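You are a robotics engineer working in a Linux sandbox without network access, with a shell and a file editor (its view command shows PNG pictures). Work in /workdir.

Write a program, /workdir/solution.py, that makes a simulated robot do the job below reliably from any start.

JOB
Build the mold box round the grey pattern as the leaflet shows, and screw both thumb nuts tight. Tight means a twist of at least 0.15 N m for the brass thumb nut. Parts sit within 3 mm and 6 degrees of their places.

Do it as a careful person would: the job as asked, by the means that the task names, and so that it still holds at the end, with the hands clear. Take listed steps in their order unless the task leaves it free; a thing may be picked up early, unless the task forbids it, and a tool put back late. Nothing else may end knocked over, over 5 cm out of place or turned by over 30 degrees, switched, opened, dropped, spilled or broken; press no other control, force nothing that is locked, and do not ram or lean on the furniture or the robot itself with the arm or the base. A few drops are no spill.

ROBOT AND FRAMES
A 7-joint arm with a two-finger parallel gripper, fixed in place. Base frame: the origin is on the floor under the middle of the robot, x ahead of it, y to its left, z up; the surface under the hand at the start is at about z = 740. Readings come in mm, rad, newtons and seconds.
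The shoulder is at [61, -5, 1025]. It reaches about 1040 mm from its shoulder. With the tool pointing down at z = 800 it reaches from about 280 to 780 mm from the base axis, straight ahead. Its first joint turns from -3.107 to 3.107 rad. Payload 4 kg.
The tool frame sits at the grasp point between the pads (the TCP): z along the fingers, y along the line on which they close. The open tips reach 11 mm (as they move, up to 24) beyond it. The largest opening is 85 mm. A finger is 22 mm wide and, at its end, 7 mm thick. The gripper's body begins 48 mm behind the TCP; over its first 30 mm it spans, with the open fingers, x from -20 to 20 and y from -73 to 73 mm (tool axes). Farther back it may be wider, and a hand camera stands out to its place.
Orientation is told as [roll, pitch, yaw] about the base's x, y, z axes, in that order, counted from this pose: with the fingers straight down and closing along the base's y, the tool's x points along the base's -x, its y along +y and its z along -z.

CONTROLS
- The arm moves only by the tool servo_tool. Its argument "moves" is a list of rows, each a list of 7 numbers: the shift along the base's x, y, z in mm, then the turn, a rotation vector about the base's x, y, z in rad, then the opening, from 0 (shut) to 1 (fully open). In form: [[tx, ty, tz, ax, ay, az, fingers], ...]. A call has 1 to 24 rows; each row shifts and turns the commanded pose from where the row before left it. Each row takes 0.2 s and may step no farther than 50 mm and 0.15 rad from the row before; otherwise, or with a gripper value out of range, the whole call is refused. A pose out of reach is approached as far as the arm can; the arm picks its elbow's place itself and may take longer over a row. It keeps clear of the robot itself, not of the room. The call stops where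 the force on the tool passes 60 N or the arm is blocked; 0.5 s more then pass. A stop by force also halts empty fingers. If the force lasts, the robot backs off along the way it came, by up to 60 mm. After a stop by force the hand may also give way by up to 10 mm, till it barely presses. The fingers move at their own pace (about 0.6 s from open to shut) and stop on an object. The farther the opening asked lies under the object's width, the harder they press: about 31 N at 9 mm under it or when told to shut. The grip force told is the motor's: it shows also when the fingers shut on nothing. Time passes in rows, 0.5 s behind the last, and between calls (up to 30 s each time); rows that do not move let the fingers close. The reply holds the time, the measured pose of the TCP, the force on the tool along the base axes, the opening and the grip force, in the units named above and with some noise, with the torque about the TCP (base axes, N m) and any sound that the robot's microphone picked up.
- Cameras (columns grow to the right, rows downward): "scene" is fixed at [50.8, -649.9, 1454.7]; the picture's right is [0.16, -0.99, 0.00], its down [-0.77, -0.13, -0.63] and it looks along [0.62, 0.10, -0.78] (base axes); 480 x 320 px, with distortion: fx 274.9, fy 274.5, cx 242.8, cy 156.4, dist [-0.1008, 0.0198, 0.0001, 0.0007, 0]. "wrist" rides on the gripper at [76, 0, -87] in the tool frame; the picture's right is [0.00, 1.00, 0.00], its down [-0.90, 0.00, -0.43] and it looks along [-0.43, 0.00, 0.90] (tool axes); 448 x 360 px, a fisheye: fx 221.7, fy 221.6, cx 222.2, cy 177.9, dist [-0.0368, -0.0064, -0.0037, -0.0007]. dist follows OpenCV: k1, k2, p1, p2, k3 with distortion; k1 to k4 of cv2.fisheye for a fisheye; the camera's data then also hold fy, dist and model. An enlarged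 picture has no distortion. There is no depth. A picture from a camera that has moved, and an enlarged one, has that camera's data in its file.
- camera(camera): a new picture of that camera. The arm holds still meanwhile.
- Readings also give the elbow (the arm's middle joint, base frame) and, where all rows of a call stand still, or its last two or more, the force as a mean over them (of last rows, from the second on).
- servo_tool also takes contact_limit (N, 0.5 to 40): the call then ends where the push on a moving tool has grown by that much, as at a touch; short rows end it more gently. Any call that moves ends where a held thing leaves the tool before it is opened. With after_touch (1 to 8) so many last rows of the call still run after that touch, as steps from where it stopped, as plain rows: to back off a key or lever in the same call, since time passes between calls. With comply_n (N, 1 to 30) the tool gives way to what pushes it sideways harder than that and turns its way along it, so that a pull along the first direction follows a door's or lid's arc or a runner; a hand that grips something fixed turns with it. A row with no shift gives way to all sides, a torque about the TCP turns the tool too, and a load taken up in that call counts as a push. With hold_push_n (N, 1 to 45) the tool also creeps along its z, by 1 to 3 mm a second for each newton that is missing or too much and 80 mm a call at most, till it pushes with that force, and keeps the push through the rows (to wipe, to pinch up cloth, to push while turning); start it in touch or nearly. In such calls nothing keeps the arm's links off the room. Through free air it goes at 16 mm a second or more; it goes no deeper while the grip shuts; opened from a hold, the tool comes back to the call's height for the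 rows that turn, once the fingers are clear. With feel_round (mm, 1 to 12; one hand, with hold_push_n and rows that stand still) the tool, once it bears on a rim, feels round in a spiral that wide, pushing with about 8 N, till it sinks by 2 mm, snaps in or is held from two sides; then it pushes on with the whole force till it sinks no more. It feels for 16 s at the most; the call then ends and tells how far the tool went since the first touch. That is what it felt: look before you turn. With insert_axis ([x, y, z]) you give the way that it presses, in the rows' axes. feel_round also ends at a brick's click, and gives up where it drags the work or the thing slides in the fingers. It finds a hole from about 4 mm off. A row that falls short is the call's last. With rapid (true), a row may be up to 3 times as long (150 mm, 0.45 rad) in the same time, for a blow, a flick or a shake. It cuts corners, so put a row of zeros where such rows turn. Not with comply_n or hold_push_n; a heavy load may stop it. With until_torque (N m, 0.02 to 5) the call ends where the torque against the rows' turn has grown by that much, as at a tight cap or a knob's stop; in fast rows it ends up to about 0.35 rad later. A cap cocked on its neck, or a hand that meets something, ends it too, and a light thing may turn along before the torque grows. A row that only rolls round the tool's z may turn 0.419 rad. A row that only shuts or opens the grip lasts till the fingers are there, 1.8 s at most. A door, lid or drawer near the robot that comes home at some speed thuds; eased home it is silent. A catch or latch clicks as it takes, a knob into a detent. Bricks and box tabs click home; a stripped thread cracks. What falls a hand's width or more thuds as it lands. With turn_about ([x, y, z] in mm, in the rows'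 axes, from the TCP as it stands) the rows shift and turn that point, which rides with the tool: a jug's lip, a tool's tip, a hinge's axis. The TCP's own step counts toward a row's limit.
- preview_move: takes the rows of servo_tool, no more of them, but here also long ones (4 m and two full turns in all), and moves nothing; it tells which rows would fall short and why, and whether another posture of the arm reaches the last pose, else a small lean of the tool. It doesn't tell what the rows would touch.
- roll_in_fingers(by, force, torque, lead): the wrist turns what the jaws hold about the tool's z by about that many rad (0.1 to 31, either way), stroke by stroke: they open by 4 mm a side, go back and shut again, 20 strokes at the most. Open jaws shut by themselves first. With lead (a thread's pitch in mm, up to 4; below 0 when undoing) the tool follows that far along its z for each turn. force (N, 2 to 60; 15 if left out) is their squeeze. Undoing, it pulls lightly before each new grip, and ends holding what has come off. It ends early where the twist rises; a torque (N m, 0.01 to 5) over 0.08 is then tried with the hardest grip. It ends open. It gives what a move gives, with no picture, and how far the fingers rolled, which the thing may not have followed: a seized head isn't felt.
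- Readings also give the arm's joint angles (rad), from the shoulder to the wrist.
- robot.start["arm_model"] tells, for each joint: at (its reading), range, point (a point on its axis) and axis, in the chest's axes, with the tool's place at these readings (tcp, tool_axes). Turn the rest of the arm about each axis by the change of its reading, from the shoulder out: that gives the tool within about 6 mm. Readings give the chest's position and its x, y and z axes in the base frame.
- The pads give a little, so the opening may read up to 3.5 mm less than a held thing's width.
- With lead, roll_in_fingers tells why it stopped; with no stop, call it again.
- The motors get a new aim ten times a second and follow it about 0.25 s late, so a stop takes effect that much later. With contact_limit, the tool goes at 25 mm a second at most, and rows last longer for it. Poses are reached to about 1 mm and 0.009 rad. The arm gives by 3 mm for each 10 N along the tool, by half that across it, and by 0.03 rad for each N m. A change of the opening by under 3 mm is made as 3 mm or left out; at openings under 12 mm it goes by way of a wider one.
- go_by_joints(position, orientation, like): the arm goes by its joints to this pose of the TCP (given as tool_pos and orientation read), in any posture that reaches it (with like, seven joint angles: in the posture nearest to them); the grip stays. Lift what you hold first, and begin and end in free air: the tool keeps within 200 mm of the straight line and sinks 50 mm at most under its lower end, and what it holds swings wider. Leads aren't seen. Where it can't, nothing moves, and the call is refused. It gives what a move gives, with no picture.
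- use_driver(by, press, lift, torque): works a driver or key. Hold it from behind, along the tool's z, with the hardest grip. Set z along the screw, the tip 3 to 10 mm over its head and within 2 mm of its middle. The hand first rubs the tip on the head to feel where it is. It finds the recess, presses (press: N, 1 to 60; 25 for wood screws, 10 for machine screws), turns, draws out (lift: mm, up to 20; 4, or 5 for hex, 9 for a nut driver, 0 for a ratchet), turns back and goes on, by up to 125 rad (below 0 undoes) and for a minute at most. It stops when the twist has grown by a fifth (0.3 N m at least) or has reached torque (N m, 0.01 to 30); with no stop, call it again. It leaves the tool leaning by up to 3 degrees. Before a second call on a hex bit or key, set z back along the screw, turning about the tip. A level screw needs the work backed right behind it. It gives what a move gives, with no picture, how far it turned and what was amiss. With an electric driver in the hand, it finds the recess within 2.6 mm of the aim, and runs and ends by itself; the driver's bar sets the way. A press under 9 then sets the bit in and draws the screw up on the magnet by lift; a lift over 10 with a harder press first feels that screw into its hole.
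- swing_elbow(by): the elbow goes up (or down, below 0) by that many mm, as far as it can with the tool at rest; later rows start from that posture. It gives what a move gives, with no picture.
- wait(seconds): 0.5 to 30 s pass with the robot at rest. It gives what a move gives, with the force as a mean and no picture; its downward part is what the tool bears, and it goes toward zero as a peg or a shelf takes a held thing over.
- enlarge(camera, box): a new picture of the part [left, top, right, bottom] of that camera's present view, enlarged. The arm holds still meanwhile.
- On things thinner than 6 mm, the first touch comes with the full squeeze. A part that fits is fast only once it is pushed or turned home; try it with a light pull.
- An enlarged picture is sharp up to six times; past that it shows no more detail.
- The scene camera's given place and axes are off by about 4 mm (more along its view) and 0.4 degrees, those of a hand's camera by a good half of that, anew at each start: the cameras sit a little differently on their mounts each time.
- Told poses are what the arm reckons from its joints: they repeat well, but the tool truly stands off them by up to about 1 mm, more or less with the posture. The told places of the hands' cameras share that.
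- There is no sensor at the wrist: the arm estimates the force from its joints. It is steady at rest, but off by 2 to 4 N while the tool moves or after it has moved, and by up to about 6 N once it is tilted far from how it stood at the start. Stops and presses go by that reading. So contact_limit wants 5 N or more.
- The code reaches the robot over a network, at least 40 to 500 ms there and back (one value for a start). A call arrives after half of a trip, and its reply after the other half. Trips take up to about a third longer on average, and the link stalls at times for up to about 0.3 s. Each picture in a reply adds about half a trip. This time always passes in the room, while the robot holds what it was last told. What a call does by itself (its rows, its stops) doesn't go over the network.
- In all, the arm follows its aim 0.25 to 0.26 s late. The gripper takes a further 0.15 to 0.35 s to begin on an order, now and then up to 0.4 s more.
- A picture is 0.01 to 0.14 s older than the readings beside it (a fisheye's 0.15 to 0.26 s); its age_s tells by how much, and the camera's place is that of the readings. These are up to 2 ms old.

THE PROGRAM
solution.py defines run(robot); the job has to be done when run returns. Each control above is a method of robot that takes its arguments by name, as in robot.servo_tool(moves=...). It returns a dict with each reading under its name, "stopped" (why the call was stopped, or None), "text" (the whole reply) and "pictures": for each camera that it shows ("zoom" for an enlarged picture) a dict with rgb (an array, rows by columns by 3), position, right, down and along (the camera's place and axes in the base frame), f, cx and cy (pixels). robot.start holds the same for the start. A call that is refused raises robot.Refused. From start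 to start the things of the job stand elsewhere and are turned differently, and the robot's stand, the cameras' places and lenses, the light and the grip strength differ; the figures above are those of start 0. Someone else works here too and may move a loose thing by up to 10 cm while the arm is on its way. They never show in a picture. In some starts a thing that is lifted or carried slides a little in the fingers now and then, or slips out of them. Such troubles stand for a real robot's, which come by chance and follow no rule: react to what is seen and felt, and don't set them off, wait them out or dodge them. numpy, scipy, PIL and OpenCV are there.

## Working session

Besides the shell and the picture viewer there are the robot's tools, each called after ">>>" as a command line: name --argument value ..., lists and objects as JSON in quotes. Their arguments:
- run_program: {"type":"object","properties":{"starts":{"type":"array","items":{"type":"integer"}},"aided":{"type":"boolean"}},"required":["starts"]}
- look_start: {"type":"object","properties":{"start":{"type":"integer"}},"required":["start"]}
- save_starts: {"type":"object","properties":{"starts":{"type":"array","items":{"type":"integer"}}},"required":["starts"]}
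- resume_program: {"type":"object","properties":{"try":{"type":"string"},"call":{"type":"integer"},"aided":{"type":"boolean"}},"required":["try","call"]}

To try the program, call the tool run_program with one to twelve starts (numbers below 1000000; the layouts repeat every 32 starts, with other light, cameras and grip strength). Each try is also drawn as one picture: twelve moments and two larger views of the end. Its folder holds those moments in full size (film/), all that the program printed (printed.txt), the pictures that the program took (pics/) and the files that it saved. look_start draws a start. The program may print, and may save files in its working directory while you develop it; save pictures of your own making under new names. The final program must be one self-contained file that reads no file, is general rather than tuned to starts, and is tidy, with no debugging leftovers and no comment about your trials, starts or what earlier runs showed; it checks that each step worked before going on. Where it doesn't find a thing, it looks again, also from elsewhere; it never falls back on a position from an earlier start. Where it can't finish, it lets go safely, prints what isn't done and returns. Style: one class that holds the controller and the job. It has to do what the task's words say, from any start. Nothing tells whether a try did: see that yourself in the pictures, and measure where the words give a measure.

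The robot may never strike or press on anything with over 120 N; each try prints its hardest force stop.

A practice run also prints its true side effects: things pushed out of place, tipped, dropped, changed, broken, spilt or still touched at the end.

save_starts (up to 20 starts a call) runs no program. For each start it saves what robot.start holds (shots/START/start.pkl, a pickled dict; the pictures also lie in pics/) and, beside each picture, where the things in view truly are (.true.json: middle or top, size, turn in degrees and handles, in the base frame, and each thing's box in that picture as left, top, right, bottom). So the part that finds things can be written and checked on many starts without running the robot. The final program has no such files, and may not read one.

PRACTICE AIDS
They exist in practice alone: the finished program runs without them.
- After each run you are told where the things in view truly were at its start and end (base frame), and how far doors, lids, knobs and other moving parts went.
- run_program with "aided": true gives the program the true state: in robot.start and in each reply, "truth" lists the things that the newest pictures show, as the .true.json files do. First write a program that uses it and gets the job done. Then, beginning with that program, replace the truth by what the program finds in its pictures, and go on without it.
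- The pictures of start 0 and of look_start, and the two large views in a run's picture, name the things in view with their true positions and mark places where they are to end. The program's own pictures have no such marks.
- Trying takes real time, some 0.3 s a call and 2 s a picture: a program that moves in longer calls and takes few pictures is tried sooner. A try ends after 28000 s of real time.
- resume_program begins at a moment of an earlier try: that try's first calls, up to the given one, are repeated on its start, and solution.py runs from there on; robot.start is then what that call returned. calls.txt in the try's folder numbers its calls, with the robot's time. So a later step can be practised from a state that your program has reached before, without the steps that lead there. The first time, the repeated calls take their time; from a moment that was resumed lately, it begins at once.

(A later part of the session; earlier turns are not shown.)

```bash
cd /workdir && cat parts/20_see.py
```

```text
    # ------------------------------------------------------------------ finding shapes in pictures

    def hidden(self, points, source, shape, pose, margin):
        """Which points a shape, grown by the margin, hides from a source."""
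        local = (np.r_[points, [source]] - pose[:3, 3]) @ pose[:3, :3]
        hit = np.zeros(len(points), bool)
        for planes in shape["hulls"]:
            height = local @ planes[:, :3].T + planes[:, 3] - margin
            near, far = height[:-1], height[-1]
            share = near / (near - far + 1e-9)
            enter = np.where(near > 0, np.where(far > 0, 2, share), 0).max(1)
            leave = np.where((far > 0) & (near <= 0), share, 1).min(1)
            hit |= enter < leave
        return hit

    def visible(self, view, shape, pose, others=(), key="edges"):
        """The samples of a shape's edges or skin that a view can show."""
        source = view["eye"][:3, 3]
        samples = shape[key]
        ray = self.unit((source - pose[:3, 3]) @ pose[:3, :3] - samples[:, 0])
        if key == "edges":
            a, b = (samples[:, 2] * ray).sum(1), (samples[:, 3] * ray).sum(1)
            sharp = (samples[:, 2] * samples[:, 3]).sum(1) < SHARP
            samples = samples[np.where(sharp, np.maximum(a, b) > 0.02, a * b < 0)]
        else:
            samples = samples[(samples[:, 1] * ray).sum(1) > 0.25]
        points = self.carried(pose, samples[:, 0])
        hit = self.hidden(points, source, shape, pose, -0.35)
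        for other, place, margin in others:
            hit |= self.hidden(points, source, other, place, margin)
        return samples[~hit]

    def normals(self, view, pose, edges):
        """Where edge samples lie in a view, and the directions across them."""
        pixels = self.project(view, self.carried(pose, edges[:, 0]))
        along = self.unit(self.project(view, self.carried(pose, edges[:, 0] + 0.1 * edges[:, 1])) - pixels)
        return pixels, along[:, ::-1] * [-1, 1]

    @staticmethod
    def tones(view):
        """A view's picture, smoothed, as lightness and two colour differences."""
        if "tones" not in view:
            mix = np.array([[1 / 3, 1 / 3, 1 / 3], [1, -1, 0], [0, 1, -1]], np.float32)
            view["tones"] = cv2.GaussianBlur(view["rgb"].astype(np.float32) @ mix.T, (0, 0), 0.8)
        return view["tones"]

    def seek_edges(self, view, pose, edges, reach):
        """The pictured edge nearest to each sample: its pixel, the direction across it and how clear it is."""
        pixels, across = self.normals(view, pose, edges)
        steps = np.arange(-reach - 2, reach + 2.01, 0.5)
        line = pixels[:, None] + across[:, None] * steps[:, None]
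        left, centre, right = (cv2.remap(self.tones(view), (line + aside * across[:, None, ::-1] * [-1, 1]).astype(np.float32),
                                         None, cv2.INTER_CUBIC, borderMode=cv2.BORDER_REPLICATE) for aside in (-1.5, 0, 1.5))
        profile = (left + centre + right) / 3
        rise = np.linalg.norm(profile[:, 2:] - profile[:, :-2], axis=2)
        askew = (np.linalg.norm(right - left, axis=2)[:, 1:-1] / 3 / (rise + 1))[:, 1:-1]
        slope = rise / (profile[..., :1].mean(1) + 20)
        before, middle, after = slope[:, :-2], slope[:, 1:-1], slope[:, 2:]
        clear = np.clip((middle - np.percentile(slope, 15, axis=1)[:, None] - 0.004) / 0.016, 0, None)
        true = np.exp(-(askew / 0.55) ** 4) * ((middle >= before) & (middle >= after))
        merit = np.sqrt(np.minimum(clear, 6)) * true
        best = (merit * np.exp(-0.7 * (steps[2:-2] / reach) ** 2)).argmax(1)
        a, b, c, clear, true = (m[np.arange(len(edges)), best] for m in (before, middle, after, clear, true))
        offset = steps[2:-2][best] + 0.25 * np.clip((a - c) / np.minimum(a - 2 * b + c, -1e-9), -2, 2)
        inside = ((pixels > 3) & (pixels < np.array(view["rgb"].shape[1::-1]) - 4)).all(1)
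        return pixels + across * offset[:, None], across, np.minimum(clear, 1) * true * inside, inside

    @staticmethod
    def sorted_by_direction(across):
        """Each edge sample's direction, as one of eight, and a weight that lets the rare directions count."""
        bins = np.round(np.arctan2(across[:, 1], across[:, 0]) * 16 / TURN).astype(int) % 8
        weights = (np.bincount(bins)[bins] + 1).astype(np.float32) ** -0.4
        return bins, weights / weights.sum()

    def adjust(self, scenes, slack, reaches):
        """Finds the numbers x, each about within its slack, at which scenes(x) fit their pictures best.

        scenes(x) lists (view, shape, pose, what may hide it). Returns x and each scene's share of edges found."""
        x, slack = np.zeros(len(slack)), np.array(slack, float)
        for reach in reaches:
            samples = [self.visible(*scene) for scene in scenes(x)]
            if min(map(len, samples)) < 8:
                return x, np.zeros(len(samples))
            found = [self.seek_edges(view, pose, edges, reach) for (view, _, pose, _), edges in zip(scenes(x), samples)]

            def misses(y):
                return [((self.project(view, self.carried(pose, edges[:, 0])) - hit[0]) * hit[1]).sum(1)
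                        for (view, _, pose, _), edges, hit in zip(scenes(y), samples, found)]

            trust = np.concatenate([hit[2] for hit in found])
            miss = np.concatenate(misses(x))
            slopes = np.array([np.concatenate(misses(x + step)) - miss for step in np.diag(slack) * 1e-3]).T * 1e3
            change = np.zeros(len(x))
            for spread in np.geomspace(2 * reach, max(0.7, reach / 3), 6):
                weight = 0.5 * trust / (1 + ((miss + slopes @ change) / spread) ** 2) ** 2
                change = -np.linalg.solve((slopes.T * weight) @ slopes + np.eye(len(x)),
                                          (slopes.T * weight) @ miss + x / slack)
            x = x + change * slack
        scores = []
        for (view, _, pose, _), (_, across, trust, inside), miss in zip(scenes(x), found, misses(x)):
            weights = self.sorted_by_direction(across)[1]
            tolerance = max(1.2, 0.4 * self.sharpness(view, pose[:3, 3]))
            scores.append(weights @ (trust * np.exp(-(miss / tolerance) ** 2)) / max(weights @ inside, 0.6))
        return x, np.array(scores)

    @staticmethod
    def sharpness(view, point):
        """Pixels to a mm at a point."""
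        return view["f"] / np.linalg.norm(point - view["eye"][:3, 3])

    def screens(self, view, name, pose):
        """What may hide a thing in a view: the hand, what it holds, and the things round about."""
        hand = self.hand(view["width"])
        screens = [(dict(hulls=hand["hulls"][:-1]), view["tool"], 1.5)]
        if view["held"] and view["held"][0] != name:
            screens.append((self.shapes[view["held"][0]], view["tool"] @ view["held"][1], 2.0))
        for other, place in self.fixed_things() + self.rack_under(name, pose):
            distance = np.linalg.norm((place - pose)[:2, 3])
            if (other != name or distance > 20) and distance < self.shapes[other]["radius"] + self.shapes[name]["radius"] + 40:
                screens.append((self.shapes[other], place, 0.2))
        return screens

    def fit(self, views, name, pose, slack, reach=2.0, axes=None):
        """A thing's pose, refined on views from within reach mm, and how well the worst view bears it out.

        The slack is for shifts along and turns about the axes, which are the thing's own unless given."""
        axes = pose[:3, :3] if axes is None else axes
        screens = [self.screens(view, name, pose) for view in views]

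        def varied(x):
            return self.pose(pose[:3, 3] + axes @ x[:3], self.turn(axes @ x[3:6]) @ pose[:3, :3])

        def scenes(x):
            place = varied(x)
            offsets = x[6:].reshape(-1, 3) if len(views) > 1 else [0]
            return [(view, self.shapes[name], self.shifted(place, offset), screen)
                    for view, offset, screen in zip(views, offsets, screens)]

        reach = np.clip(reach * self.sharpness(views[-1], pose[:3, 3]), 3, 16)
        x, scores = self.adjust(scenes, list(slack) + [0.3] * 3 * len(views) * (len(views) > 1),
                                np.geomspace(reach, 2, 4 + (reach > 8)))
        return varied(x), min(score * min(1.0, 0.2 + 1.2 * self.coloured(*scene)) for scene, score in zip(scenes(x), scores))

    def chroma(self, view):
        """Lightness and the two colour ratios of each pixel, as logarithms, less the camera's colour cast."""
        red, green, blue = np.log(cv2.GaussianBlur(view["rgb"].astype(np.float32), (0, 0), 0.8) + 4).transpose(2, 0, 1)
        return (red + green + blue) / 3, np.dstack([red - green, green - blue]) - self.cast

    def likeness(self, view, colour):
        """How like a colour each pixel is, 0 to 1."""
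        if colour is None:
            return np.ones(view["rgb"].shape[:2])
        if colour not in view:
            light, ratios = self.chroma(view)
            hue = np.array(COLOURS[colour])
            nearest = np.clip(ratios @ hue / (hue @ hue), 0.67, 1.4)[..., None] * hue
            like = np.exp(-((ratios - nearest) ** 2).sum(2) / (0.11 + 0.1 * np.linalg.norm(hue)) ** 2)
            if colour == "black":
                like *= np.clip((4.6 - light) / 0.4, 0, 1)
            elif colour == "wood":
                like *= np.clip((light - cv2.GaussianBlur(light, (0, 0), 20)) / 0.2, 0, 1)
            elif colour == "brass":
                like = np.maximum(like, np.clip((light - 5.25) / 0.15, 0, 0.7))
            view[colour] = like
        return view[colour]

    def coloured(self, view, shape, pose, others):
        """How far a thing's visible skin has the colour that it should."""
        skin = self.carried(pose, self.visible(view, shape, pose, others, "skin")[:, 0])
        likes = self.sampled(view, self.likeness(view, shape["colour"]), skin)
        return likes.mean() if len(likes) else 0.0

    def responses(self, view):
        """For eight directions, how clear an edge lies across it at or next to each pixel, 0 to 1."""
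        tones = self.tones(view)
        detail = (tones - cv2.GaussianBlur(tones, (0, 0), 3)) / (cv2.GaussianBlur(tones[..., :1], (0, 0), 2) + 20)[..., None]
        gx, gy = (cv2.Sobel(detail, -1, *order) / 8 for order in ((1, 0), (0, 1)))
        xx, yy, xy = (cv2.GaussianBlur((a * b).sum(2), (0, 0), 0.8) for a, b in ((gx, gx), (gy, gy), (gx, gy)))
        size, angle = np.hypot(xx - yy, 2 * xy) ** 0.5, np.arctan2(2 * xy, xx - yy)
        size *= (size / (cv2.dilate(size, np.ones((5, 5))) + 1e-6))
        clear = np.clip(size / 0.025 - 0.1, 0, 1) ** 0.6
        return [cv2.dilate(clear * np.clip(4 * np.cos(angle - k * TURN / 8) - 2.6, 0, 1), np.ones((2, 2)))
                for k in range(8)]

    def overhead(self, view, middle, scale, size):
        """A view redrawn as if it looked straight down, with a point in its middle, at so many pixels to a mm."""
        eye = self.pose(view["eye"][:3, 3], np.diag([1.0, -1.0, -1.0]))
        plan = dict(eye=eye, f=scale * (eye[2, 3] - middle[2]), cx=0.0, cy=0.0)
        plan["cx"], plan["cy"] = size // 2 - self.project(plan, middle[None])[0]
        grid = np.indices((size, size)).T.reshape(-1, 2)
        pixels = self.project(view, self.onto(plan, grid, middle[2])).astype(np.float32).reshape(size, size, 2)
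        shrink = np.linalg.norm(pixels[size // 2, size // 2 + 1] - pixels[size // 2, size // 2])
        smooth = cv2.GaussianBlur(view["rgb"], (0, 0), max(0.01, 0.45 * (shrink - 1)))
        plan["rgb"] = cv2.remap(smooth, pixels, None, cv2.INTER_CUBIC, borderMode=cv2.BORDER_REPLICATE)
        plan["seen"] = ((pixels > 2) & (pixels < np.array(smooth.shape[1::-1]) - 3)).all(2)
        return plan

    @staticmethod
    def onto(view, pixels, height):
        """The points at a height that an enlarged picture shows at these pixels."""
        rays = np.c_[(pixels - [view["cx"], view["cy"]]) / view["f"], np.ones(len(pixels))] @ view["eye"][:3, :3].T
        return view["eye"][:3, 3] + rays * (height - view["eye"][2, 3]) / np.minimum(rays[:, 2:], -0.05)

    def ground(self, point):
        """The height of what lies under a point: the base, the board or the bare table."""
        if self.board is None:
            return self.table + BOARD
        x, y, _ = abs((point - self.board[:3, 3]) @ self.board[:3, :3])
        return self.base[2, 3] if self.over_base(point) else self.table + BOARD * (x < 380 and y < 165)

    def over_base(self, point):
        x, y, _ = abs((point - self.base[:3, 3]) @ self.base[:3, :3])
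        return x < 88 and y < 64

    def attitudes(self, name, thorough):
        """The ways in which a thing may lie."""
        folds = self.shapes[name]["folds"]
        if not folds:
            tilts = {"nut": range(15, 181, 15) if thorough else (25, 50, 75, 95, 180),
                     "cone": range(20, 181, 15) if thorough else (50, 68, 180)}[name]
            return [np.eye(3)] + [self.turn(axis * tilt) for tilt in np.radians(tilts)
                                  for axis in self.ring(max(1, round((26 if thorough else 18) * np.sin(tilt))))]
        count = {2: 48, 4: 10, 6: 8}[folds]
        leans = [np.zeros(3)] + (list(self.ring(8 if thorough else 4) * 0.28) if name == "pattern" else [])
        rolls = [0]
        if name in self.astray and name == "pattern":
            leans += list(self.ring(12) * TURN / 4)
        elif name in self.astray:
            rolls = np.radians(range(-120, 121, 15) if thorough else (0, 55, -55, 90, -90))
        return [self.turn(UP * k * TURN / folds / count) @ self.turn(lean) @ self.turn([roll, 0, 0])
                for lean in leans for roll in rolls for k in range(count)]

    def match(self, view, name, attitudes, middle, within):
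        """The poses near a point at which a thing's outline and colour suit a view, with their merits."""
        shape = self.shapes[name]
        scale = min(1.1 * self.sharpness(view, middle), np.clip(36 / shape["radius"], 0.6, 1.7))
        count = int(np.ceil(2 * within / np.clip(2.4 * shape["radius"], 56, 110)))
        span = 2 * int(within * scale / count) + 2
        rim = int(1.6 * shape["radius"] * scale) + 4
        plan = self.overhead(view, middle, scale, count * span + 2 * rim)
        like = self.likeness(plan, shape["colour"])
        maps = [cv2.GaussianBlur(m, (0, 0), 0.7) for m in self.responses(plan)] + [like]
        windows = np.lib.stride_tricks.sliding_window_view(np.where(plan["seen"], maps, 0.2).astype(np.float32),
                                                           (span, span), axis=(1, 2))
        found = []
        for corner in rim + span * np.indices((count, count)).T.reshape(-1, 2):
            if (like * plan["seen"])[corner[1]:corner[1] + span, corner[0]:corner[0] + span].max() < 0.4:
                continue
            centre = (corner + span // 2)[None]
            here = self.onto(plan, centre, middle[2])[0]
            floors = {self.ground(here + aside) for aside in self.ring(4) * (span / scale / 2 + 20) * (count == 1)}
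            floors = {min(floor, self.table + BOARD) for floor in floors} if name == "base" else floors
            ways = [(axes, floor - (shape["corners"] @ axes[2]).min()) for floor in floors for axes in attitudes]
            merits = []
            for axes, height in ways:
                pose = self.pose(self.onto(plan, centre, height)[0], axes)
                edges, skin = self.visible(plan, shape, pose), self.visible(plan, shape, pose, key="skin")
                pixels, across = self.normals(plan, pose, edges[::len(edges) // 120 + 1])
                bins, weights = self.sorted_by_direction(across)
                inner = self.project(plan, self.carried(pose, skin[::len(skin) // 30 + 1, 0]))
                (u, v), (i, j) = (np.clip(p.round().astype(int) - span // 2, 0, len(like) - span).T
                                  for p in (pixels, inner))
                merits.append(np.tensordot(weights, windows[bins, v, u], 1) * (0.2 + 0.8 * windows[8, j, i].mean(0)))
            merits = np.array(merits, np.float32)
            best = merits.max(0)
            for v, u in np.argwhere((best == cv2.dilate(best, np.ones((5, 5)))) & (best > 0.2)):
                for k in np.argsort(-merits[:, v, u])[:3]:
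                    point = self.onto(plan, (corner + [u, v])[None], ways[k][1])[0]
                    found.append((merits[k, v, u], self.pose(point, ways[k][0])))
        return sorted(found, key=lambda item: -item[0])

    def slack(self, name):
        """How far a thing at rest may be off a rough pose."""
        if name in ("nut", "cone", "pattern"):
            return [3, 3, 3, 0.12, 0.12, 0.08]
        return [3, 3, 3, 0.12, 0.05, 0.05] if name in self.astray else [3, 3, 0.7, 0.02, 0.01, 0.05]

    def spot(self, view, name, middle, within, thorough=False):
        """The poses, fitted to one view, at which a thing may lie near a point, with their merits, the best first."""
        tried, found = [], []
        for _, pose in self.match(view, name, self.attitudes(name, thorough), middle, within):
            if len(tried) == 14:
                break
            if self.vacant(name, pose) and sum(np.linalg.norm(pose[:3, 3] - p) < 12 for p in tried) < 3 + 7 * thorough:
                tried.append(pose[:3, 3])
                found.append(self.fit([view], name, pose, self.slack(name)))
        return sorted(found, key=lambda item: -item[1])
```

```bash
cd /workdir && cat parts/30_find.py
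```

```text
    # ------------------------------------------------------------------ what stands where

    def fixed_things(self):
        """Name and pose of the base, what is built on it, and the racks."""
        if self.base is None:
            return []
        return [("base", self.base)] + [(name, self.base @ seat) for (name, _), seat in self.built.items()] + self.fixtures

    def rack_under(self, name, pose):
        """The rack in which a wall at this pose stands, as a list of one or none."""
        racked = "wall" in name and pose[2, 2] > 0.9 and abs(pose[2, 3] - self.table - BOARD - 22) < 4
        return [("rack", self.shifted(pose, -UP * 19))] * bool(racked)

    def missing(self, name):
        """The numbers of the seats that still wait for such a part."""
        return [k for k in range(len(PARTS[name]["seats"])) if (name, k) not in self.built]

    def obstacles(self, but=None):
        """Name and pose of all that stands on the table, except the loose part at a pose."""
        things = self.fixed_things()
        for name, poses in self.loose.items():
            count = len(self.missing(name)) - bool(self.held and self.held[0] == name)
            for pose in poses[:count]:
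                if but is None or np.linalg.norm((pose - but)[:2, 3]) > 18:
                    things += [(name, pose)] + self.rack_under(name, pose)
        return things + [("leaflet", self.leaflet())]

    def gap(self, shape, pose, things, least=15.0):
        """About how far a shape stands clear of things, if that is less than a given distance."""
        for name, place in things:
            for a, at_a, b, at_b in ((shape, pose, self.shapes[name], place), (self.shapes[name], place, shape, pose)):
                local = self.carried(np.linalg.inv(at_b) @ at_a, a["edges"][:, 0])
                local = local[((local > b["corners"].min(0) - least) & (local < b["corners"].max(0) + least)).all(1)]
                for planes in b["hulls"] if len(local) else ():
                    least = min(least, (local @ planes[:, :3].T + planes[:, 3]).max(1).min())
        return least

    def vacant(self, name, pose):
        """Whether a loose thing can be at this pose: not inside the base or its built-in like, or behind the board."""
        if name not in PARTS or self.board is None:
            return True
        if (pose - self.leaflet())[:3, 3] @ self.leaflet()[:3, 1] > -15:
            return False
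        return not self.over_base(pose[:3, 3]) or pose[2, 3] > self.base[2, 3] + 1 and all(
            np.linalg.norm((pose - place)[:3, 3]) > 10 for other, place in self.fixed_things() if other == name)

    def near_roll(self, rolls):
        """Of these places of the last joint, the one that is soonest reached."""
        return min(rolls, key=lambda roll: abs(roll - np.pi - self.reply["joint angles"][6]))

    def vivid_spot(self):
        """The place near the hand round which the first pictures show the most small blue and orange things."""
        grid = np.c_[(np.indices((240, 240)).T.reshape(-1, 2) - 120) * 7.0 + self.shoulder[:2],
                     np.full(240 * 240, self.table + 25)]
        reachable = (abs(np.linalg.norm((grid - self.shoulder)[:, :2], axis=1) - 590) < 150) & (
            np.linalg.norm((grid - self.at[:3, 3])[:, :2], axis=1) < 700)
        votes = 0
        for picture in self.robot.start["pictures"].values():
            view = dict(picture, eye=self.told(picture))
            light, ratios = self.chroma(view)
            ratios = ratios.astype(np.float32)
            odd = (ratios - cv2.GaussianBlur(ratios, (0, 0), 14)) * (light > 4.2)[..., None]
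            vivid = np.dstack([odd.sum(2) < -0.45, odd.min(2) > 0.15]).astype(np.float32)
            ahead = self.unit(grid - view["eye"][:3, 3]) @ view["eye"][:3, 2] > 0.4
            pixels = np.where((ahead & reachable)[:, None], self.project(view, grid), -9).astype(np.float32)
            votes = votes + cv2.remap(vivid, pixels.reshape(240, 240, 2), None, cv2.INTER_LINEAR)
        votes = (cv2.GaussianBlur(votes, (0, 0), 26) + 1e-4).prod(2).ravel()
        return grid[(votes * reachable).argmax()]

    def find_base(self, around):
        """Looks for the base from high up: round a place, and then to either side of it."""
        out = self.unit((around - self.shoulder) * [1, 1, 0])
        for swing in (0, 0, 0.4, -0.4, 0.8, -0.8, 1.2, -1.2):
            point = np.r_[(self.shoulder + self.turn(UP * swing) @ out * 600)[:2], self.table + 25]
            roll = self.near_roll([TURN / 4, TURN * 3 / 4])
            view = self.look_at(point if around is None else around, 300, 420, roll, 0.14)
            found = self.spot(view, "base", point if around is None else around, 270)
            if found and found[0][1] > 0.5:
                pose = found[0][0]
                if self.base is not None and pose[:3, 0] @ self.base[:3, 0] < 0:
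                    pose = pose @ self.nudge([0, 0, 0, 0, 0, np.pi])
                heading = np.arctan2(pose[1, 0], pose[0, 0])
                self.base = self.pose([*pose[:2, 3], self.table + BOARD + 16], self.turn(UP * heading))
                return
            around = None
        raise RuntimeError("the base is nowhere to be seen")

    def calibrate(self):
        """Finds the base, how the camera sits on the hand, its colour cast and, by a touch, the table's height."""
        self.find_base(self.vivid_spot() if self.base is None else self.base[:3, 3])
        rolls = np.array([1, 2, 3]) * TURN / 4
        rolls = rolls if self.near_roll(rolls[::2]) < np.pi else rolls[::-1]
        views = [self.look_at(self.base[:3, 3], 115, 250, roll) for roll in rolls]
        singles = [self.fit([view], "base", self.base, [8, 8, 4, 0.01, 0.01, 0.05], 8)[0] for view in views]
        rough = self.pose(np.mean(singles, 0)[:3, 3], self.base[:3, :3])
        screens = [self.screens(view, "base", rough) for view in views]

        def solve(pose, height_slack):
            def scenes(x):
                return [(dict(view, eye=self.eye(view["tool"], x[6:])), self.shapes["base"], pose @ self.nudge(x[:6]), hide)
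                        for view, hide in zip(views, screens)]

            x, scores = self.adjust(scenes, [5, 5, height_slack, 0.002, 0.002, 0.05, 3, 3, 4, 0.005, 0.005, 0.005],
                                    (12, 8, 5, 3, 2, 2))
            if scores.min() < 0.6:
                raise RuntimeError("the pictures of the base do not agree")
            self.base, self.mount = pose @ self.nudge(x[:6]), x[6:]

        solve(rough, 5)
        heading = np.arctan2(self.base[1, 0], self.base[0, 0])
        tools = [self.pose(self.base[:3, 3] + UP * (self.tip(0) + 8), self.turn(UP * (heading + k * np.pi)) @ DOWN)
                 for k in range(2)]
        self.opening = 0.0
        self.travel(self.within_reach(min(tools, key=lambda tool: abs(self.roll(tool) - np.pi))))
        if not self.feel(-UP * 24, step=1.5):
            raise RuntimeError("the base was not felt")
        height = self.at[2, 3] - self.tip(0) + 4
        self.move(self.within_reach(self.shifted(self.aim, UP * 80)), 40, 0)
        self.opening = 1.0
        solve(self.shifted(self.base, UP * (height - self.base[2, 3])), 0.05)
        self.table = height - 16 - BOARD
        beside = self.carried(self.base, np.concatenate([self.ring(90) * [120, 95, 0] * k for k in (1, 1.1)]) - UP * 16)
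        self.cast = self.cast + np.median(np.concatenate([
            self.sampled(view, self.chroma(view)[1], beside) for view in views]), 0) - COLOURS["brown"]

    def sampled(self, view, values, points):
        """A picture's values at those of the points that it shows."""
        pixels = self.project(view, points)
        u, v = pixels[((pixels > 0) & (pixels < np.array(values.shape[1::-1]) - 1)).all(1)].round().astype(int).T
        return values[v, u]

    def find_board(self, views):
        """Fits the board's rectangle to the brown in the views, and then to its edges."""
        cells = (np.indices((260, 260)).T.reshape(-1, 2) - 130) * 5.0
        grid = np.c_[cells + self.base[:2, 3], np.full(len(cells), self.table + BOARD)]
        brown = 0
        for view in views:
            like = self.likeness(view, "brown") - self.likeness(view, "grey")
            pixels = self.project(view, grid).astype(np.float32).reshape(260, 260, 2)
            brown = brown + cv2.remap(like.astype(np.float32), pixels, None, cv2.INTER_LINEAR)
        ways = []
        for degrees in range(180):
            turned = cv2.warpAffine(np.clip(brown, -0.3, 0.3), cv2.getRotationMatrix2D((130, 130), degrees, 1), (260, 260))
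            sums = cv2.blur(turned, (153, 67), borderType=cv2.BORDER_CONSTANT)
            ways.append((sums.max(), degrees, sums.argmax()))
        _, degrees, cell = max(ways)
        axes = self.turn(UP * np.radians(degrees))
        rough = self.pose(np.r_[self.base[:2, 3], self.table + BOARD] + axes[:, :2] @ cells[cell], axes)
        x, _ = self.adjust(lambda x: [(view, self.shapes["board"], rough @ self.nudge([*x[:2], 0, 0, 0, x[2]]), ())
                                      for view in views], [10, 10, 0.03], (16, 12, 8, 4, 2))
        self.board = rough @ self.nudge([*x[:2], 0, 0, 0, x[2]])

    def survey(self, names, shift=0.0):
        """Looks over the whole working area and lists where these parts seem to lie."""
        middle = self.base[:3, 3] if self.board is None else self.board[:3, 3]
        out = self.unit((middle - self.shoulder) * [1, 1, 0])
        roll = self.near_roll([TURN / 4, TURN * 3 / 4]) + shift
        points = [np.r_[middle[:2], self.table + 12] + out * (x - 30 * (self.board is not None)) + np.cross(UP, out) * y
                  for x, y in ((-170, -240), (-170, 0), (-170, 240), (70, 240), (70, 0), (70, -240))]
        views = [self.look_at(point, 180, 370, roll, 0.14) for point in points]
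        first = self.board is None
        if first:
            self.find_board(views)
        for name in names:
            self.loose[name] = self.distinct(name, [item for view, point in zip(views, points)
                                                    for item in self.spot(view, name, point, 200)])
        if first:
            holders = [item for view, point in zip(views, points) for item in self.spot(view, "holder", point, 200)]
            self.fixtures += [("holder", pose) for pose in self.distinct("holder", holders)[:1]]

    def distinct(self, name, found):
        """The likely ones of the fitted poses, the best first, each thing only once."""
        kept = []
        for pose, merit in sorted(found, key=lambda item: -item[1]):
            if merit > 0.35 and len(kept) < 5 and self.gap(self.shapes[name], pose, [(name, other) for other in kept]) > (
                    14 if "wall" in name else -2) and all(np.linalg.norm((pose - other)[:2, 3]) > 20 for other in kept):
                kept.append(pose)
        return kept

    def close_look(self, name, pose, other_than=None):
        """A picture of a part from nearby and from the side."""
        rolls = np.arange(0.8, TURN - 0.7, 0.2)
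        sideways = [self.upright(pose[:3, 3], roll)[:3, 0] for roll in rolls]
        good = [roll for roll, side in zip(rolls, sideways) if ("wall" not in name or abs(side @ pose[:3, 0]) < 0.5)
                and (other_than is None or side @ other_than["tool"][:3, 0] < 0.2)]
        return self.look_at(pose[:3, 3], self.shapes[name]["radius"] + 42, 215, self.near_roll(good or rolls), 0.42)

    def refit_base(self):
        """Corrects the base's pose from a new picture. Tells whether it was about where it was thought to be."""
        view = self.picture(self.carried(self.base, self.shapes["base"]["corners"][4:8]), 12)
        pose, merit = max((self.fit([view], "base", self.base, [reach, reach, 0.15, 0.001, 0.001, 0.01 * reach], reach)
                           for reach in (1.5, 5, 10)), key=lambda item: item[1])
        if merit > 0.5:
            self.base = self.pose([*pose[:2, 3], self.base[2, 3]], self.turn(UP * np.arctan2(pose[1, 0], pose[0, 0])))
        return merit > 0.5

    def examine(self, name, guess):
        """The pose of the part that lies about at the guess, from two close pictures, and those; or None."""
        views, found = [], []
        while len(views) < 2:
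            views.append(self.close_look(name, guess, *views))
            on_base = self.over_base(guess[:3, 3])
            if on_base and len(views) == 1:
                place = np.linalg.inv(self.base) @ guess
                if not self.refit_base():
                    self.find_base(self.base[:3, 3])
                    return self.examine(name, self.base @ place) if self.refit_base() else None
                guess = self.base @ place
            seeds = [guess @ self.nudge([0, 0, z, roll, pitch, 0]) for z, roll, pitch in (
                (0, 0, 0), (4, 0, 0), (-4, 0, 0), (2, 0, 0.04), (2, 0, -0.04), (0, 0.1, 0), (0, -0.1, 0))]
            slack = [2, 2, 2, 0.06, 0.06, 0.03] if on_base else self.slack(name)
            found = [self.fit(views, name, seed, slack) for seed in seeds + [pose for pose, _ in found[:4]]]
            if not on_base or max(merit for _, merit in found) < 0.5:
                found += [self.fit(views, name, seed, self.slack(name), 3)
                          for seed, _ in self.spot(views[-1], name, guess[:3, 3], 27, True)[:4]]
            found = sorted((item for item in found if self.vacant(name, item[0])), key=lambda item: -item[1])
            if not found or found[0][1] < (0.3, 0.43)[len(views) - 1]:
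                return None
            guess = found[0][0]
        return guess, views

    def find(self, name):
        """The pose of a loose part of this kind, and the pictures that show it."""
        for shift in (None, 0.0, 0.7, -0.7):
            if shift is not None:
                self.astray.add(name)
                self.survey([other for other in PARTS if self.missing(other)], shift)
            for looks in range(5):
                if not self.loose[name]:
                    break
                guess = self.loose[name].pop(0)
                seen = self.examine(name, guess)
                if seen:
                    self.note(name, seen[0])
                    return seen
                if looks == 0:
                    middle = np.r_[guess[:2, 3], self.table + 12]
                    view = self.look_at(middle, 150 + self.shapes[name]["radius"], 340, self.near_roll([2, 4.3]), 0.14)
                    self.loose[name][:0] = self.distinct(name, self.spot(view, name, middle, 140))[:2]
        raise RuntimeError(f"the {name} is nowhere to be seen")

    def note(self, name, pose):
        """Notes that a part lies at a pose, and so nothing else does."""
        for other, poses in self.loose.items():
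            poses[:] = [place for place in poses if np.linalg.norm((place - pose)[:2, 3]) > 22]
        self.loose[name].insert(0, pose)

    def along_its_number(self, pose, views):
        """The pattern's pose, turned by sixths so that its x runs along the number on it."""
        cells = (np.indices((100, 100)).T.reshape(-1, 2) - 49.5) * 0.42
        spread = 0
        for view in views:
            pixels = self.project(view, self.carried(pose, np.c_[cells, np.full(len(cells), 8.5)]))
            face = cv2.remap(self.tones(view)[..., 0], pixels.astype(np.float32).reshape(100, 100, 2), None, cv2.INTER_LINEAR)
            relief = abs(face - cv2.GaussianBlur(face, (0, 0), 2)).ravel() * (np.hypot(*cells.T) < 20)
            spread = spread + (relief > np.percentile(relief, 94)) @ (cells @ self.ring(6)[:3, :2].T) ** 2
        return pose @ self.nudge([0, 0, 0, 0, 0, spread.argmax() * TURN / 6])
```

```bash
cd /workdir && cat parts/40_grip.py
```

```text
    # ------------------------------------------------------------------ planning grips

    def seat(self, name, number):
        """A part's place in the base's frame."""
        *point, heading = PARTS[name]["seats"][number]
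        return self.pose(point, self.turn(UP * heading))

    def posture_cost(self, tool):
        """How awkward a tool pose is for the arm; infinite where it cannot be had."""
        lean = np.arccos(np.clip(-tool[2, 2], -1, 1))
        off = abs(self.roll(tool) - np.pi)
        wrist = np.linalg.norm((tool[:3, 3] - self.hand_length * tool[:3, 2] - self.shoulder)[:2])
        if lean > 1.0 or self.stretch(tool) > -4.5 or off > (2.7 if lean < 0.3 else 1.9) or wrist < 230:
            return np.inf
        return 0.5 * lean + 0.02 * off ** 2 + 0.01 * max(0, self.stretch(tool) + 30) * min(lean, 0.3) + 0.003 * max(0, 330 - wrist)

    def crowding(self, tool, width, things, floor, rises=(0,)):
        """What it costs to have the hand this near to things; infinite where it would touch one or the floor."""
        hand = self.hand(width)
        if self.carried(tool, hand["corners"])[:, 2].min() < floor + 0.5:
            return np.inf
        gap = min(self.gap(hand, self.shifted(tool, UP * rise), things) for rise in rises)
        return np.inf if gap < 1.0 else 0.06 * max(0, 5 - gap)

    def placing(self, name, grip):
        """The cost, number and pose on the base of the best free seat for a part that is held like this."""
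        folds = self.shapes[name]["folds"] or 24
        ways = []
        for number, k in product(self.missing(name), range(folds)):
            seat = self.seat(name, number) @ self.nudge([0, 0, 0, 0, 0, k * TURN / folds])
            tool = self.base @ seat @ np.linalg.inv(grip)
            cost = max(self.posture_cost(tool), self.posture_cost(self.shifted(tool, UP * (PARTS[name]["entry"] + 4))))
            ways.append((cost + 0.5 * (name == "pattern" and k % 3 > 0), number, seat, tool))
        best = (np.inf, None, None)
        for cost, number, seat, tool in sorted(ways, key=lambda way: way[0]):
            if cost >= best[0]:
                break
            cost += self.crowding(tool, PARTS[name]["width"] + 8, self.fixed_things(), self.table + BOARD, (0, 20))
            best = min(best, (cost, number, seat), key=lambda way: way[0])
        return best

    def symmetries(self, name):
        folds = self.shapes[name]["folds"] or 24
        return [self.turn(UP * k * TURN / folds) for k in range(folds)]

    def lies(self, name, grip, width):
        """The ways in which a part held like this can be set down, the best first: cost, and its upward direction."""
        if name not in self.ups:
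            self.ups[name] = np.unique([[0, 0, 0, 1]] + [
                [turns, *(axes @ self.unit(np.array(up, float))).round(6) + 0.0]
                for up, turns in PARTS[name]["lies"].items() for axes in self.symmetries(name)], axis=0)
        turns, ups = self.ups[name][:, 0], self.ups[name][:, 1:]
        rises = ups @ grip[:3, :3].T
        hand = (self.hand(width + 9)["corners"] + [0, 0, self.tip(width) - self.tip(width + 9)] - grip[:3, 3]) @ rises.T
        room = hand.min(0) - (self.shapes[name]["corners"] @ ups.T).min(0)
        costs = 3 * turns + np.arccos(np.clip(-rises[:, 2], -1, 1)) + abs(rises[:, 1])
        return [(costs[k], ups[k]) for k in np.argsort(costs) if room[k] > 0.4 and rises[k, 2] < -0.54]

    def pinches(self, name, pose):
        """The tool's axes, in a part's own frame, with which it may be gripped; its width; the slant, or None across."""
        part, folds = PARTS[name], self.shapes[name]["folds"]
        plain = pose[2, 2] > 0.995 and (folds or self.stretch(self.upright(pose[:3, 3] + UP * 25, np.pi)) < -20)
        lines = [((0, 0, 0), part["width"])] + ([part["across"]] if "across" in part and not plain else [])
        for (line, width), axes, slant, flip in product(lines, self.symmetries(name)[:(folds or 24) // 2],
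                                                        np.arange(-19, 21) * TURN / 40, (0, np.pi)):
            own = axes @ self.turn(line) @ self.turn([0, slant, 0]) @ DOWN @ self.turn(UP * flip)
            if (slant == 0 or not plain) and pose[2, :3] @ own[:, 2] < -0.54:
                yield own, width, (abs(slant) if width == part["width"] else None)

    def grips(self, name, pose, floor):
        """Ways to take a part as it lies: cost, tool pose, width, and whether it can be put in from that grip."""
        part, folds = PARTS[name], self.shapes[name]["folds"]
        for own, width, slant in self.pinches(name, pose):
            waist = self.carried(pose, np.array(part["waist"]) * (np.clip(-3 * own[:, 2], -1, 1) if folds else 1))
            square, back = pose[:3, :3] @ own, UP * self.tip(width)
            for aside in part["asides"] if slant == 0 else (0, 4, -4, 7, -7, 9.7, -9.7):
                point = waist + square[:, 0] * aside
                for angle in np.arange(0, 0.36 if folds and slant == 0 else 0.001, 0.005):
                    axes = self.turn(self.unit(np.cross(point - self.shoulder, UP)) * angle) @ square
                    if self.stretch(self.pose(point - axes @ back, axes)) < (-14 if angle < 0.03 else -8):
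                        break
                direct = slant is not None and slant <= (0 if folds else 0.72) and angle <= 0.13
                tool = self.pose(point - axes @ back, axes)
                cost = (self.posture_cost(tool) + 2 * angle + abs(aside) * (0.01 if slant == 0 else 0.03)
                        + 0.01 * abs(self.roll(tool) - np.pi - self.reply["joint angles"][6]))
                low = self.carried(tool, self.hand(width)["corners"])[:, 2].min()
                for rank, depth in enumerate(part["depths"] if slant == 0 else (7, 5, 3, 1.3)):
                    if cost < np.inf and low + axes[2, 2] * depth > floor + 0.5:
                        deep = self.shifted(tool, axes[:, 2] * depth)
                        lies = [(0.8 * slant - 3,)] if direct else self.lies(name, np.linalg.inv(deep) @ pose, width)
                        if lies:
                            yield cost + 0.08 * rank + 3 + lies[0][0], deep, width, direct

    def plan_grip(self, name, pose):
        """The best way to take a part: cost, tool pose, width, opening, and whether it can be put in from that grip."""
        things = self.obstacles(pose) + self.rack_under(name, pose)
        lowest = self.carried(pose, self.shapes[name]["corners"])[:, 2].min()
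        floor = self.table + BOARD
        if lowest < floor - 3:
            floor, things = self.table, things + [("board", self.board)]
        floor = np.clip(lowest, floor - 0.7, floor + 0.7)
        best, previews = (np.inf,), {}
        for cost, tool, width, direct in sorted(self.grips(name, pose, floor), key=lambda way: way[0]):
            if cost >= best[0]:
                break
            attitude = tool[:3, :3].round(3).tobytes()
            if not previews.get(attitude, True):
                continue
            crowd, opening = min((self.crowding(tool, width + room, things, floor) + extra, width + room)
                                 for room, extra in ((13, 0), (7, 0.1)))
            if cost + crowd >= best[0] or self.gap(self.hand(opening), tool, [(name, pose)]) < 0.5:
                continue
            if attitude not in previews:
                previews[attitude] = self.within_the_arms_means(tool)
            if previews[attitude]:
                later = self.placing(name, np.linalg.inv(tool) @ pose)[0] if direct else 0
                way = (cost + crowd + min(0.5 * later, 4), tool, width, opening, direct and later < np.inf)
                best = min(best, way, key=lambda way: way[0])
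        return best

    def within_the_arms_means(self, tool):
        """Whether the robot itself holds that it can get to a pose that leans."""
        if tool[2, 2] < -0.94:
            return True
        path = self.route(self.aim, tool, self.headroom())
        path = [self.aim] + path[::-(len(path) // 22 + 1)][::-1]
        return bool(self.robot.preview_move(moves=self.rows(path)).get("every row is in reach"))

    # ------------------------------------------------------------------ picking up and setting down

    def check_held(self):
        """Raises if the part is no longer between the fingers."""
        if self.held and ("left the tool" in (self.reply["stopped"] or "") or self.width < 0.9 * self.gripped - 1.5):
            name, grip = self.held
            self.held = None
            place = self.at @ grip
            self.astray.add(name)
            self.loose[name].insert(0, self.shifted(place, UP * min(0, self.ground(place[:3, 3]) + 20 - place[2, 3])))
            raise RuntimeError(f"the {name} slipped out of the fingers")

    def backed(self, tool, distance):
        """A tool pose drawn back along its fingers."""
        return self.within_reach(self.shifted(tool, -tool[:3, 2] * distance), 4)

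    def draw_out(self, name, pose):
        """Draws a part that cannot be gripped as it lies into the open, with the fingertips on its top."""
        shape, things = self.shapes[name], self.obstacles(pose)
        heights = self.carried(pose, shape["corners"])[:, 2]
        edge = [("board", self.board)] * bool(heights.min() < self.table + BOARD - 3)
        ways = []
        for way in self.ring(16) * 40:
            gaps = [self.gap(shape, self.shifted(pose, way * share), things + edge, 50) for share in (0, 0.1, 0.3, 0.6, 1)]
            for roll in np.arange(1.4, 5, 0.4):
                tools = [self.within_reach(self.upright(np.r_[pose[:2, 3], pose[2, 3] + self.tip(0) + 2] + way * share, roll))
                         for share in (0, 0.5, 1)]
                cost = max(self.crowding(tool, 0, things, self.table) + self.posture_cost(tool) for tool in tools)
                ways.append((10 * cost + 10 * (gaps[0] - min(gaps)) - gaps[-1] + 0.3 * abs(way @ pose[:3, 0]), tools[0], way))
        cost, tool, way = min(ways, key=lambda item: item[0])
        if cost == np.inf:
            self.loose[name].append(self.loose[name].pop(0))
            raise RuntimeError(f"there is no room to grip the {name}")
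        self.opening = 0.0
        self.astray.add(name)
        self.travel(self.within_reach(self.shifted(tool, UP * (heights.max() - pose[2, 3] + 8)), 5))
        if self.feel(UP * (tool[2, 3] - 6 - self.aim[2, 3]), step=1.5):
            self.follow(self.line(self.shifted(self.aim, way), 3), hold_push_n=6)
            self.aim = self.at
            self.loose[name][0] = self.shifted(pose, way)
        self.move(self.within_reach(self.shifted(self.aim, UP * 25), 5), 8, 0)

    def pick(self, name, pose, views, tool, width, opening):
        """Takes a part and lifts it a little."""
        self.opening = opening / 85
        above = self.backed(tool, 42)
        self.travel(self.backed(tool, 42 if tool[2, 2] < -0.9 else 75))
        view = self.picture(self.carried(pose, self.shapes[name]["corners"]), 22)
        if self.fit([view], name, pose, [1, 1, 0.7, 0.02, 0.02, 0.02])[1] < 0.35:
            raise RuntimeError(f"the {name} is no longer where it was")
        shift = (self.fit(views + [view], name, pose, self.slack(name))[0] - pose)[:3, 3] * [1, 1, 0]
        pose, tool = self.shifted(pose, shift), self.shifted(tool, shift)
        self.move(self.shifted(above, shift), rest=0)
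        near = self.backed(tool, 8)
        if not self.follow(self.line(near, 5) + self.line(tool, 2, start=near), contact_limit=8):
            if np.linalg.norm((self.at - tool)[:3, 3]) > 2.5:
                raise RuntimeError(f"the fingers met something on their way to the {name}")
            self.move(self.shifted(self.aim, UP * 1.2))
        self.fingers(0)
        if abs(self.width - width) > 1.5 + 0.07 * width:
            raise RuntimeError(f"the fingers did not close on the {name}")
        grip = np.linalg.inv(self.at) @ pose
        grip[1, 3] = (np.linalg.inv(tool) @ pose)[1, 3]
        self.held, self.gripped = (name, grip), self.width
        self.loose[name].pop(0)
        self.fixtures += self.rack_under(name, pose)
        self.move(self.within_reach(self.shifted(self.aim, UP * 3), 3), 3, 0)

    def let_go(self):
        """Opens the fingers a little and draws them back; the part is noted where it is left."""
        name, grip = self.held
        self.held = None
        self.note(name, self.at @ grip)
        self.fingers(self.gripped + 9.5)
        self.move(self.backed(self.aim, 22), 8, 0)

    def resting_places(self, name, grip):
        """Poses on the table or board at which a held part may be set down, the best first."""
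        shape, now = self.shapes[name], self.at @ grip
        spots = now[:3, 3] + np.c_[np.indices((31, 31)).T.reshape(-1, 2) - 15, np.zeros(961)] * 20
        x, y, _ = abs((spots - self.board[:3, 3]) @ self.board[:3, :3]).T
        radius = np.linalg.norm((spots - self.shoulder)[:, :2], axis=1)
        spots = spots[(x < 330) & (y < 290) & (radius > 430) & (radius < 725)]
        places = []
        for cost, up in self.lies(name, grip, self.gripped)[:2]:
            level = Rotation.align_vectors(UP, now[:3, :3] @ up)[0].as_matrix() @ now[:3, :3]
            for spot, swing in product(spots, np.arange(-7, 9) * TURN / 16):
                place = self.pose([*spot[:2], self.ground(spot) - (shape["corners"] @ up).min()],
                                  self.turn(UP * swing) @ level)
                places.append((cost + np.linalg.norm((spot - now[:3, 3])[:2]) / 300 + 0.05 * abs(swing)
                               + self.posture_cost(place @ np.linalg.inv(grip)), place))
        return [place for cost, place in sorted(places, key=lambda item: item[0]) if cost < np.inf]

    def choose_rest(self, name, grip):
        """A free place for the held part from which it can be taken well, or None."""
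        shape, things, tried = self.shapes[name], self.obstacles() + [("board", self.board)], []
        for place in self.resting_places(name, grip):
            tool, floor = place @ np.linalg.inv(grip), self.ground(place[:3, 3])
            around = self.carried(place, shape["corners"][::3])[:, None] * [1, 1, 0] + self.ring(4) * 12
            if (any(max(np.array(self.apart(place, other)) / (70, 0.6)) < 1 for _, other in tried)
                    or any(self.ground(point) != floor for point in around.reshape(-1, 3))
                    or self.gap(shape, place, things[:-1]) < 14
                    or self.crowding(self.shifted(tool, UP * 2), self.gripped + 13, things[:-1], floor) > 0
                    or self.gap(self.hand(self.gripped + 13), tool, things[-1:]) < 0.3):
                continue
            turns = self.ups[name][np.argmax(self.ups[name][:, 1:] @ place[2, :3]), 0]
            tried.append((self.plan_grip(name, place)[0] if self.within_the_arms_means(tool) else np.inf, place))
            if tried[-1][0] < 1.5 + 3.5 * turns or len(tried) == 16:
                break
        cost, place = min(tried, key=lambda item: item[0], default=(np.inf, None))
        return place if cost < np.inf else None

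    def set_down(self):
        """Sets the held part down, as nearly upright as its grip allows."""
        name, grip = self.held
        place = self.choose_rest(name, grip)
        if place is None:
            raise RuntimeError(f"there is no room to set the {name} down")
        shape, things, tool = self.shapes[name], self.obstacles(), place @ np.linalg.inv(grip)
        low = self.line(self.shifted(tool, UP * 3), 6, 0.04)
        if all(self.carried(step @ grip, shape["corners"])[:, 2].min() > self.table + BOARD + 1.5 and min(
                self.gap(shape, step @ grip, things), self.gap(self.hand(self.width), step, things)) > 4 for step in low):
            self.move(low[-1], 6, 0)
        else:
            self.travel(self.within_reach(self.shifted(tool, UP * 25), 3),
                        self.table + 105 + np.linalg.norm(grip[:3, 3]) + shape["radius"])
            self.refit_grip()
            tool = place @ np.linalg.inv(self.held[1])
            self.move(self.within_reach(self.shifted(tool, UP * 15), 3), 5)
        self.feel(UP * (tool[2, 3] - 4 - self.aim[2, 3]), 5.5, 1.5)
        self.check_held()
        self.let_go()
```

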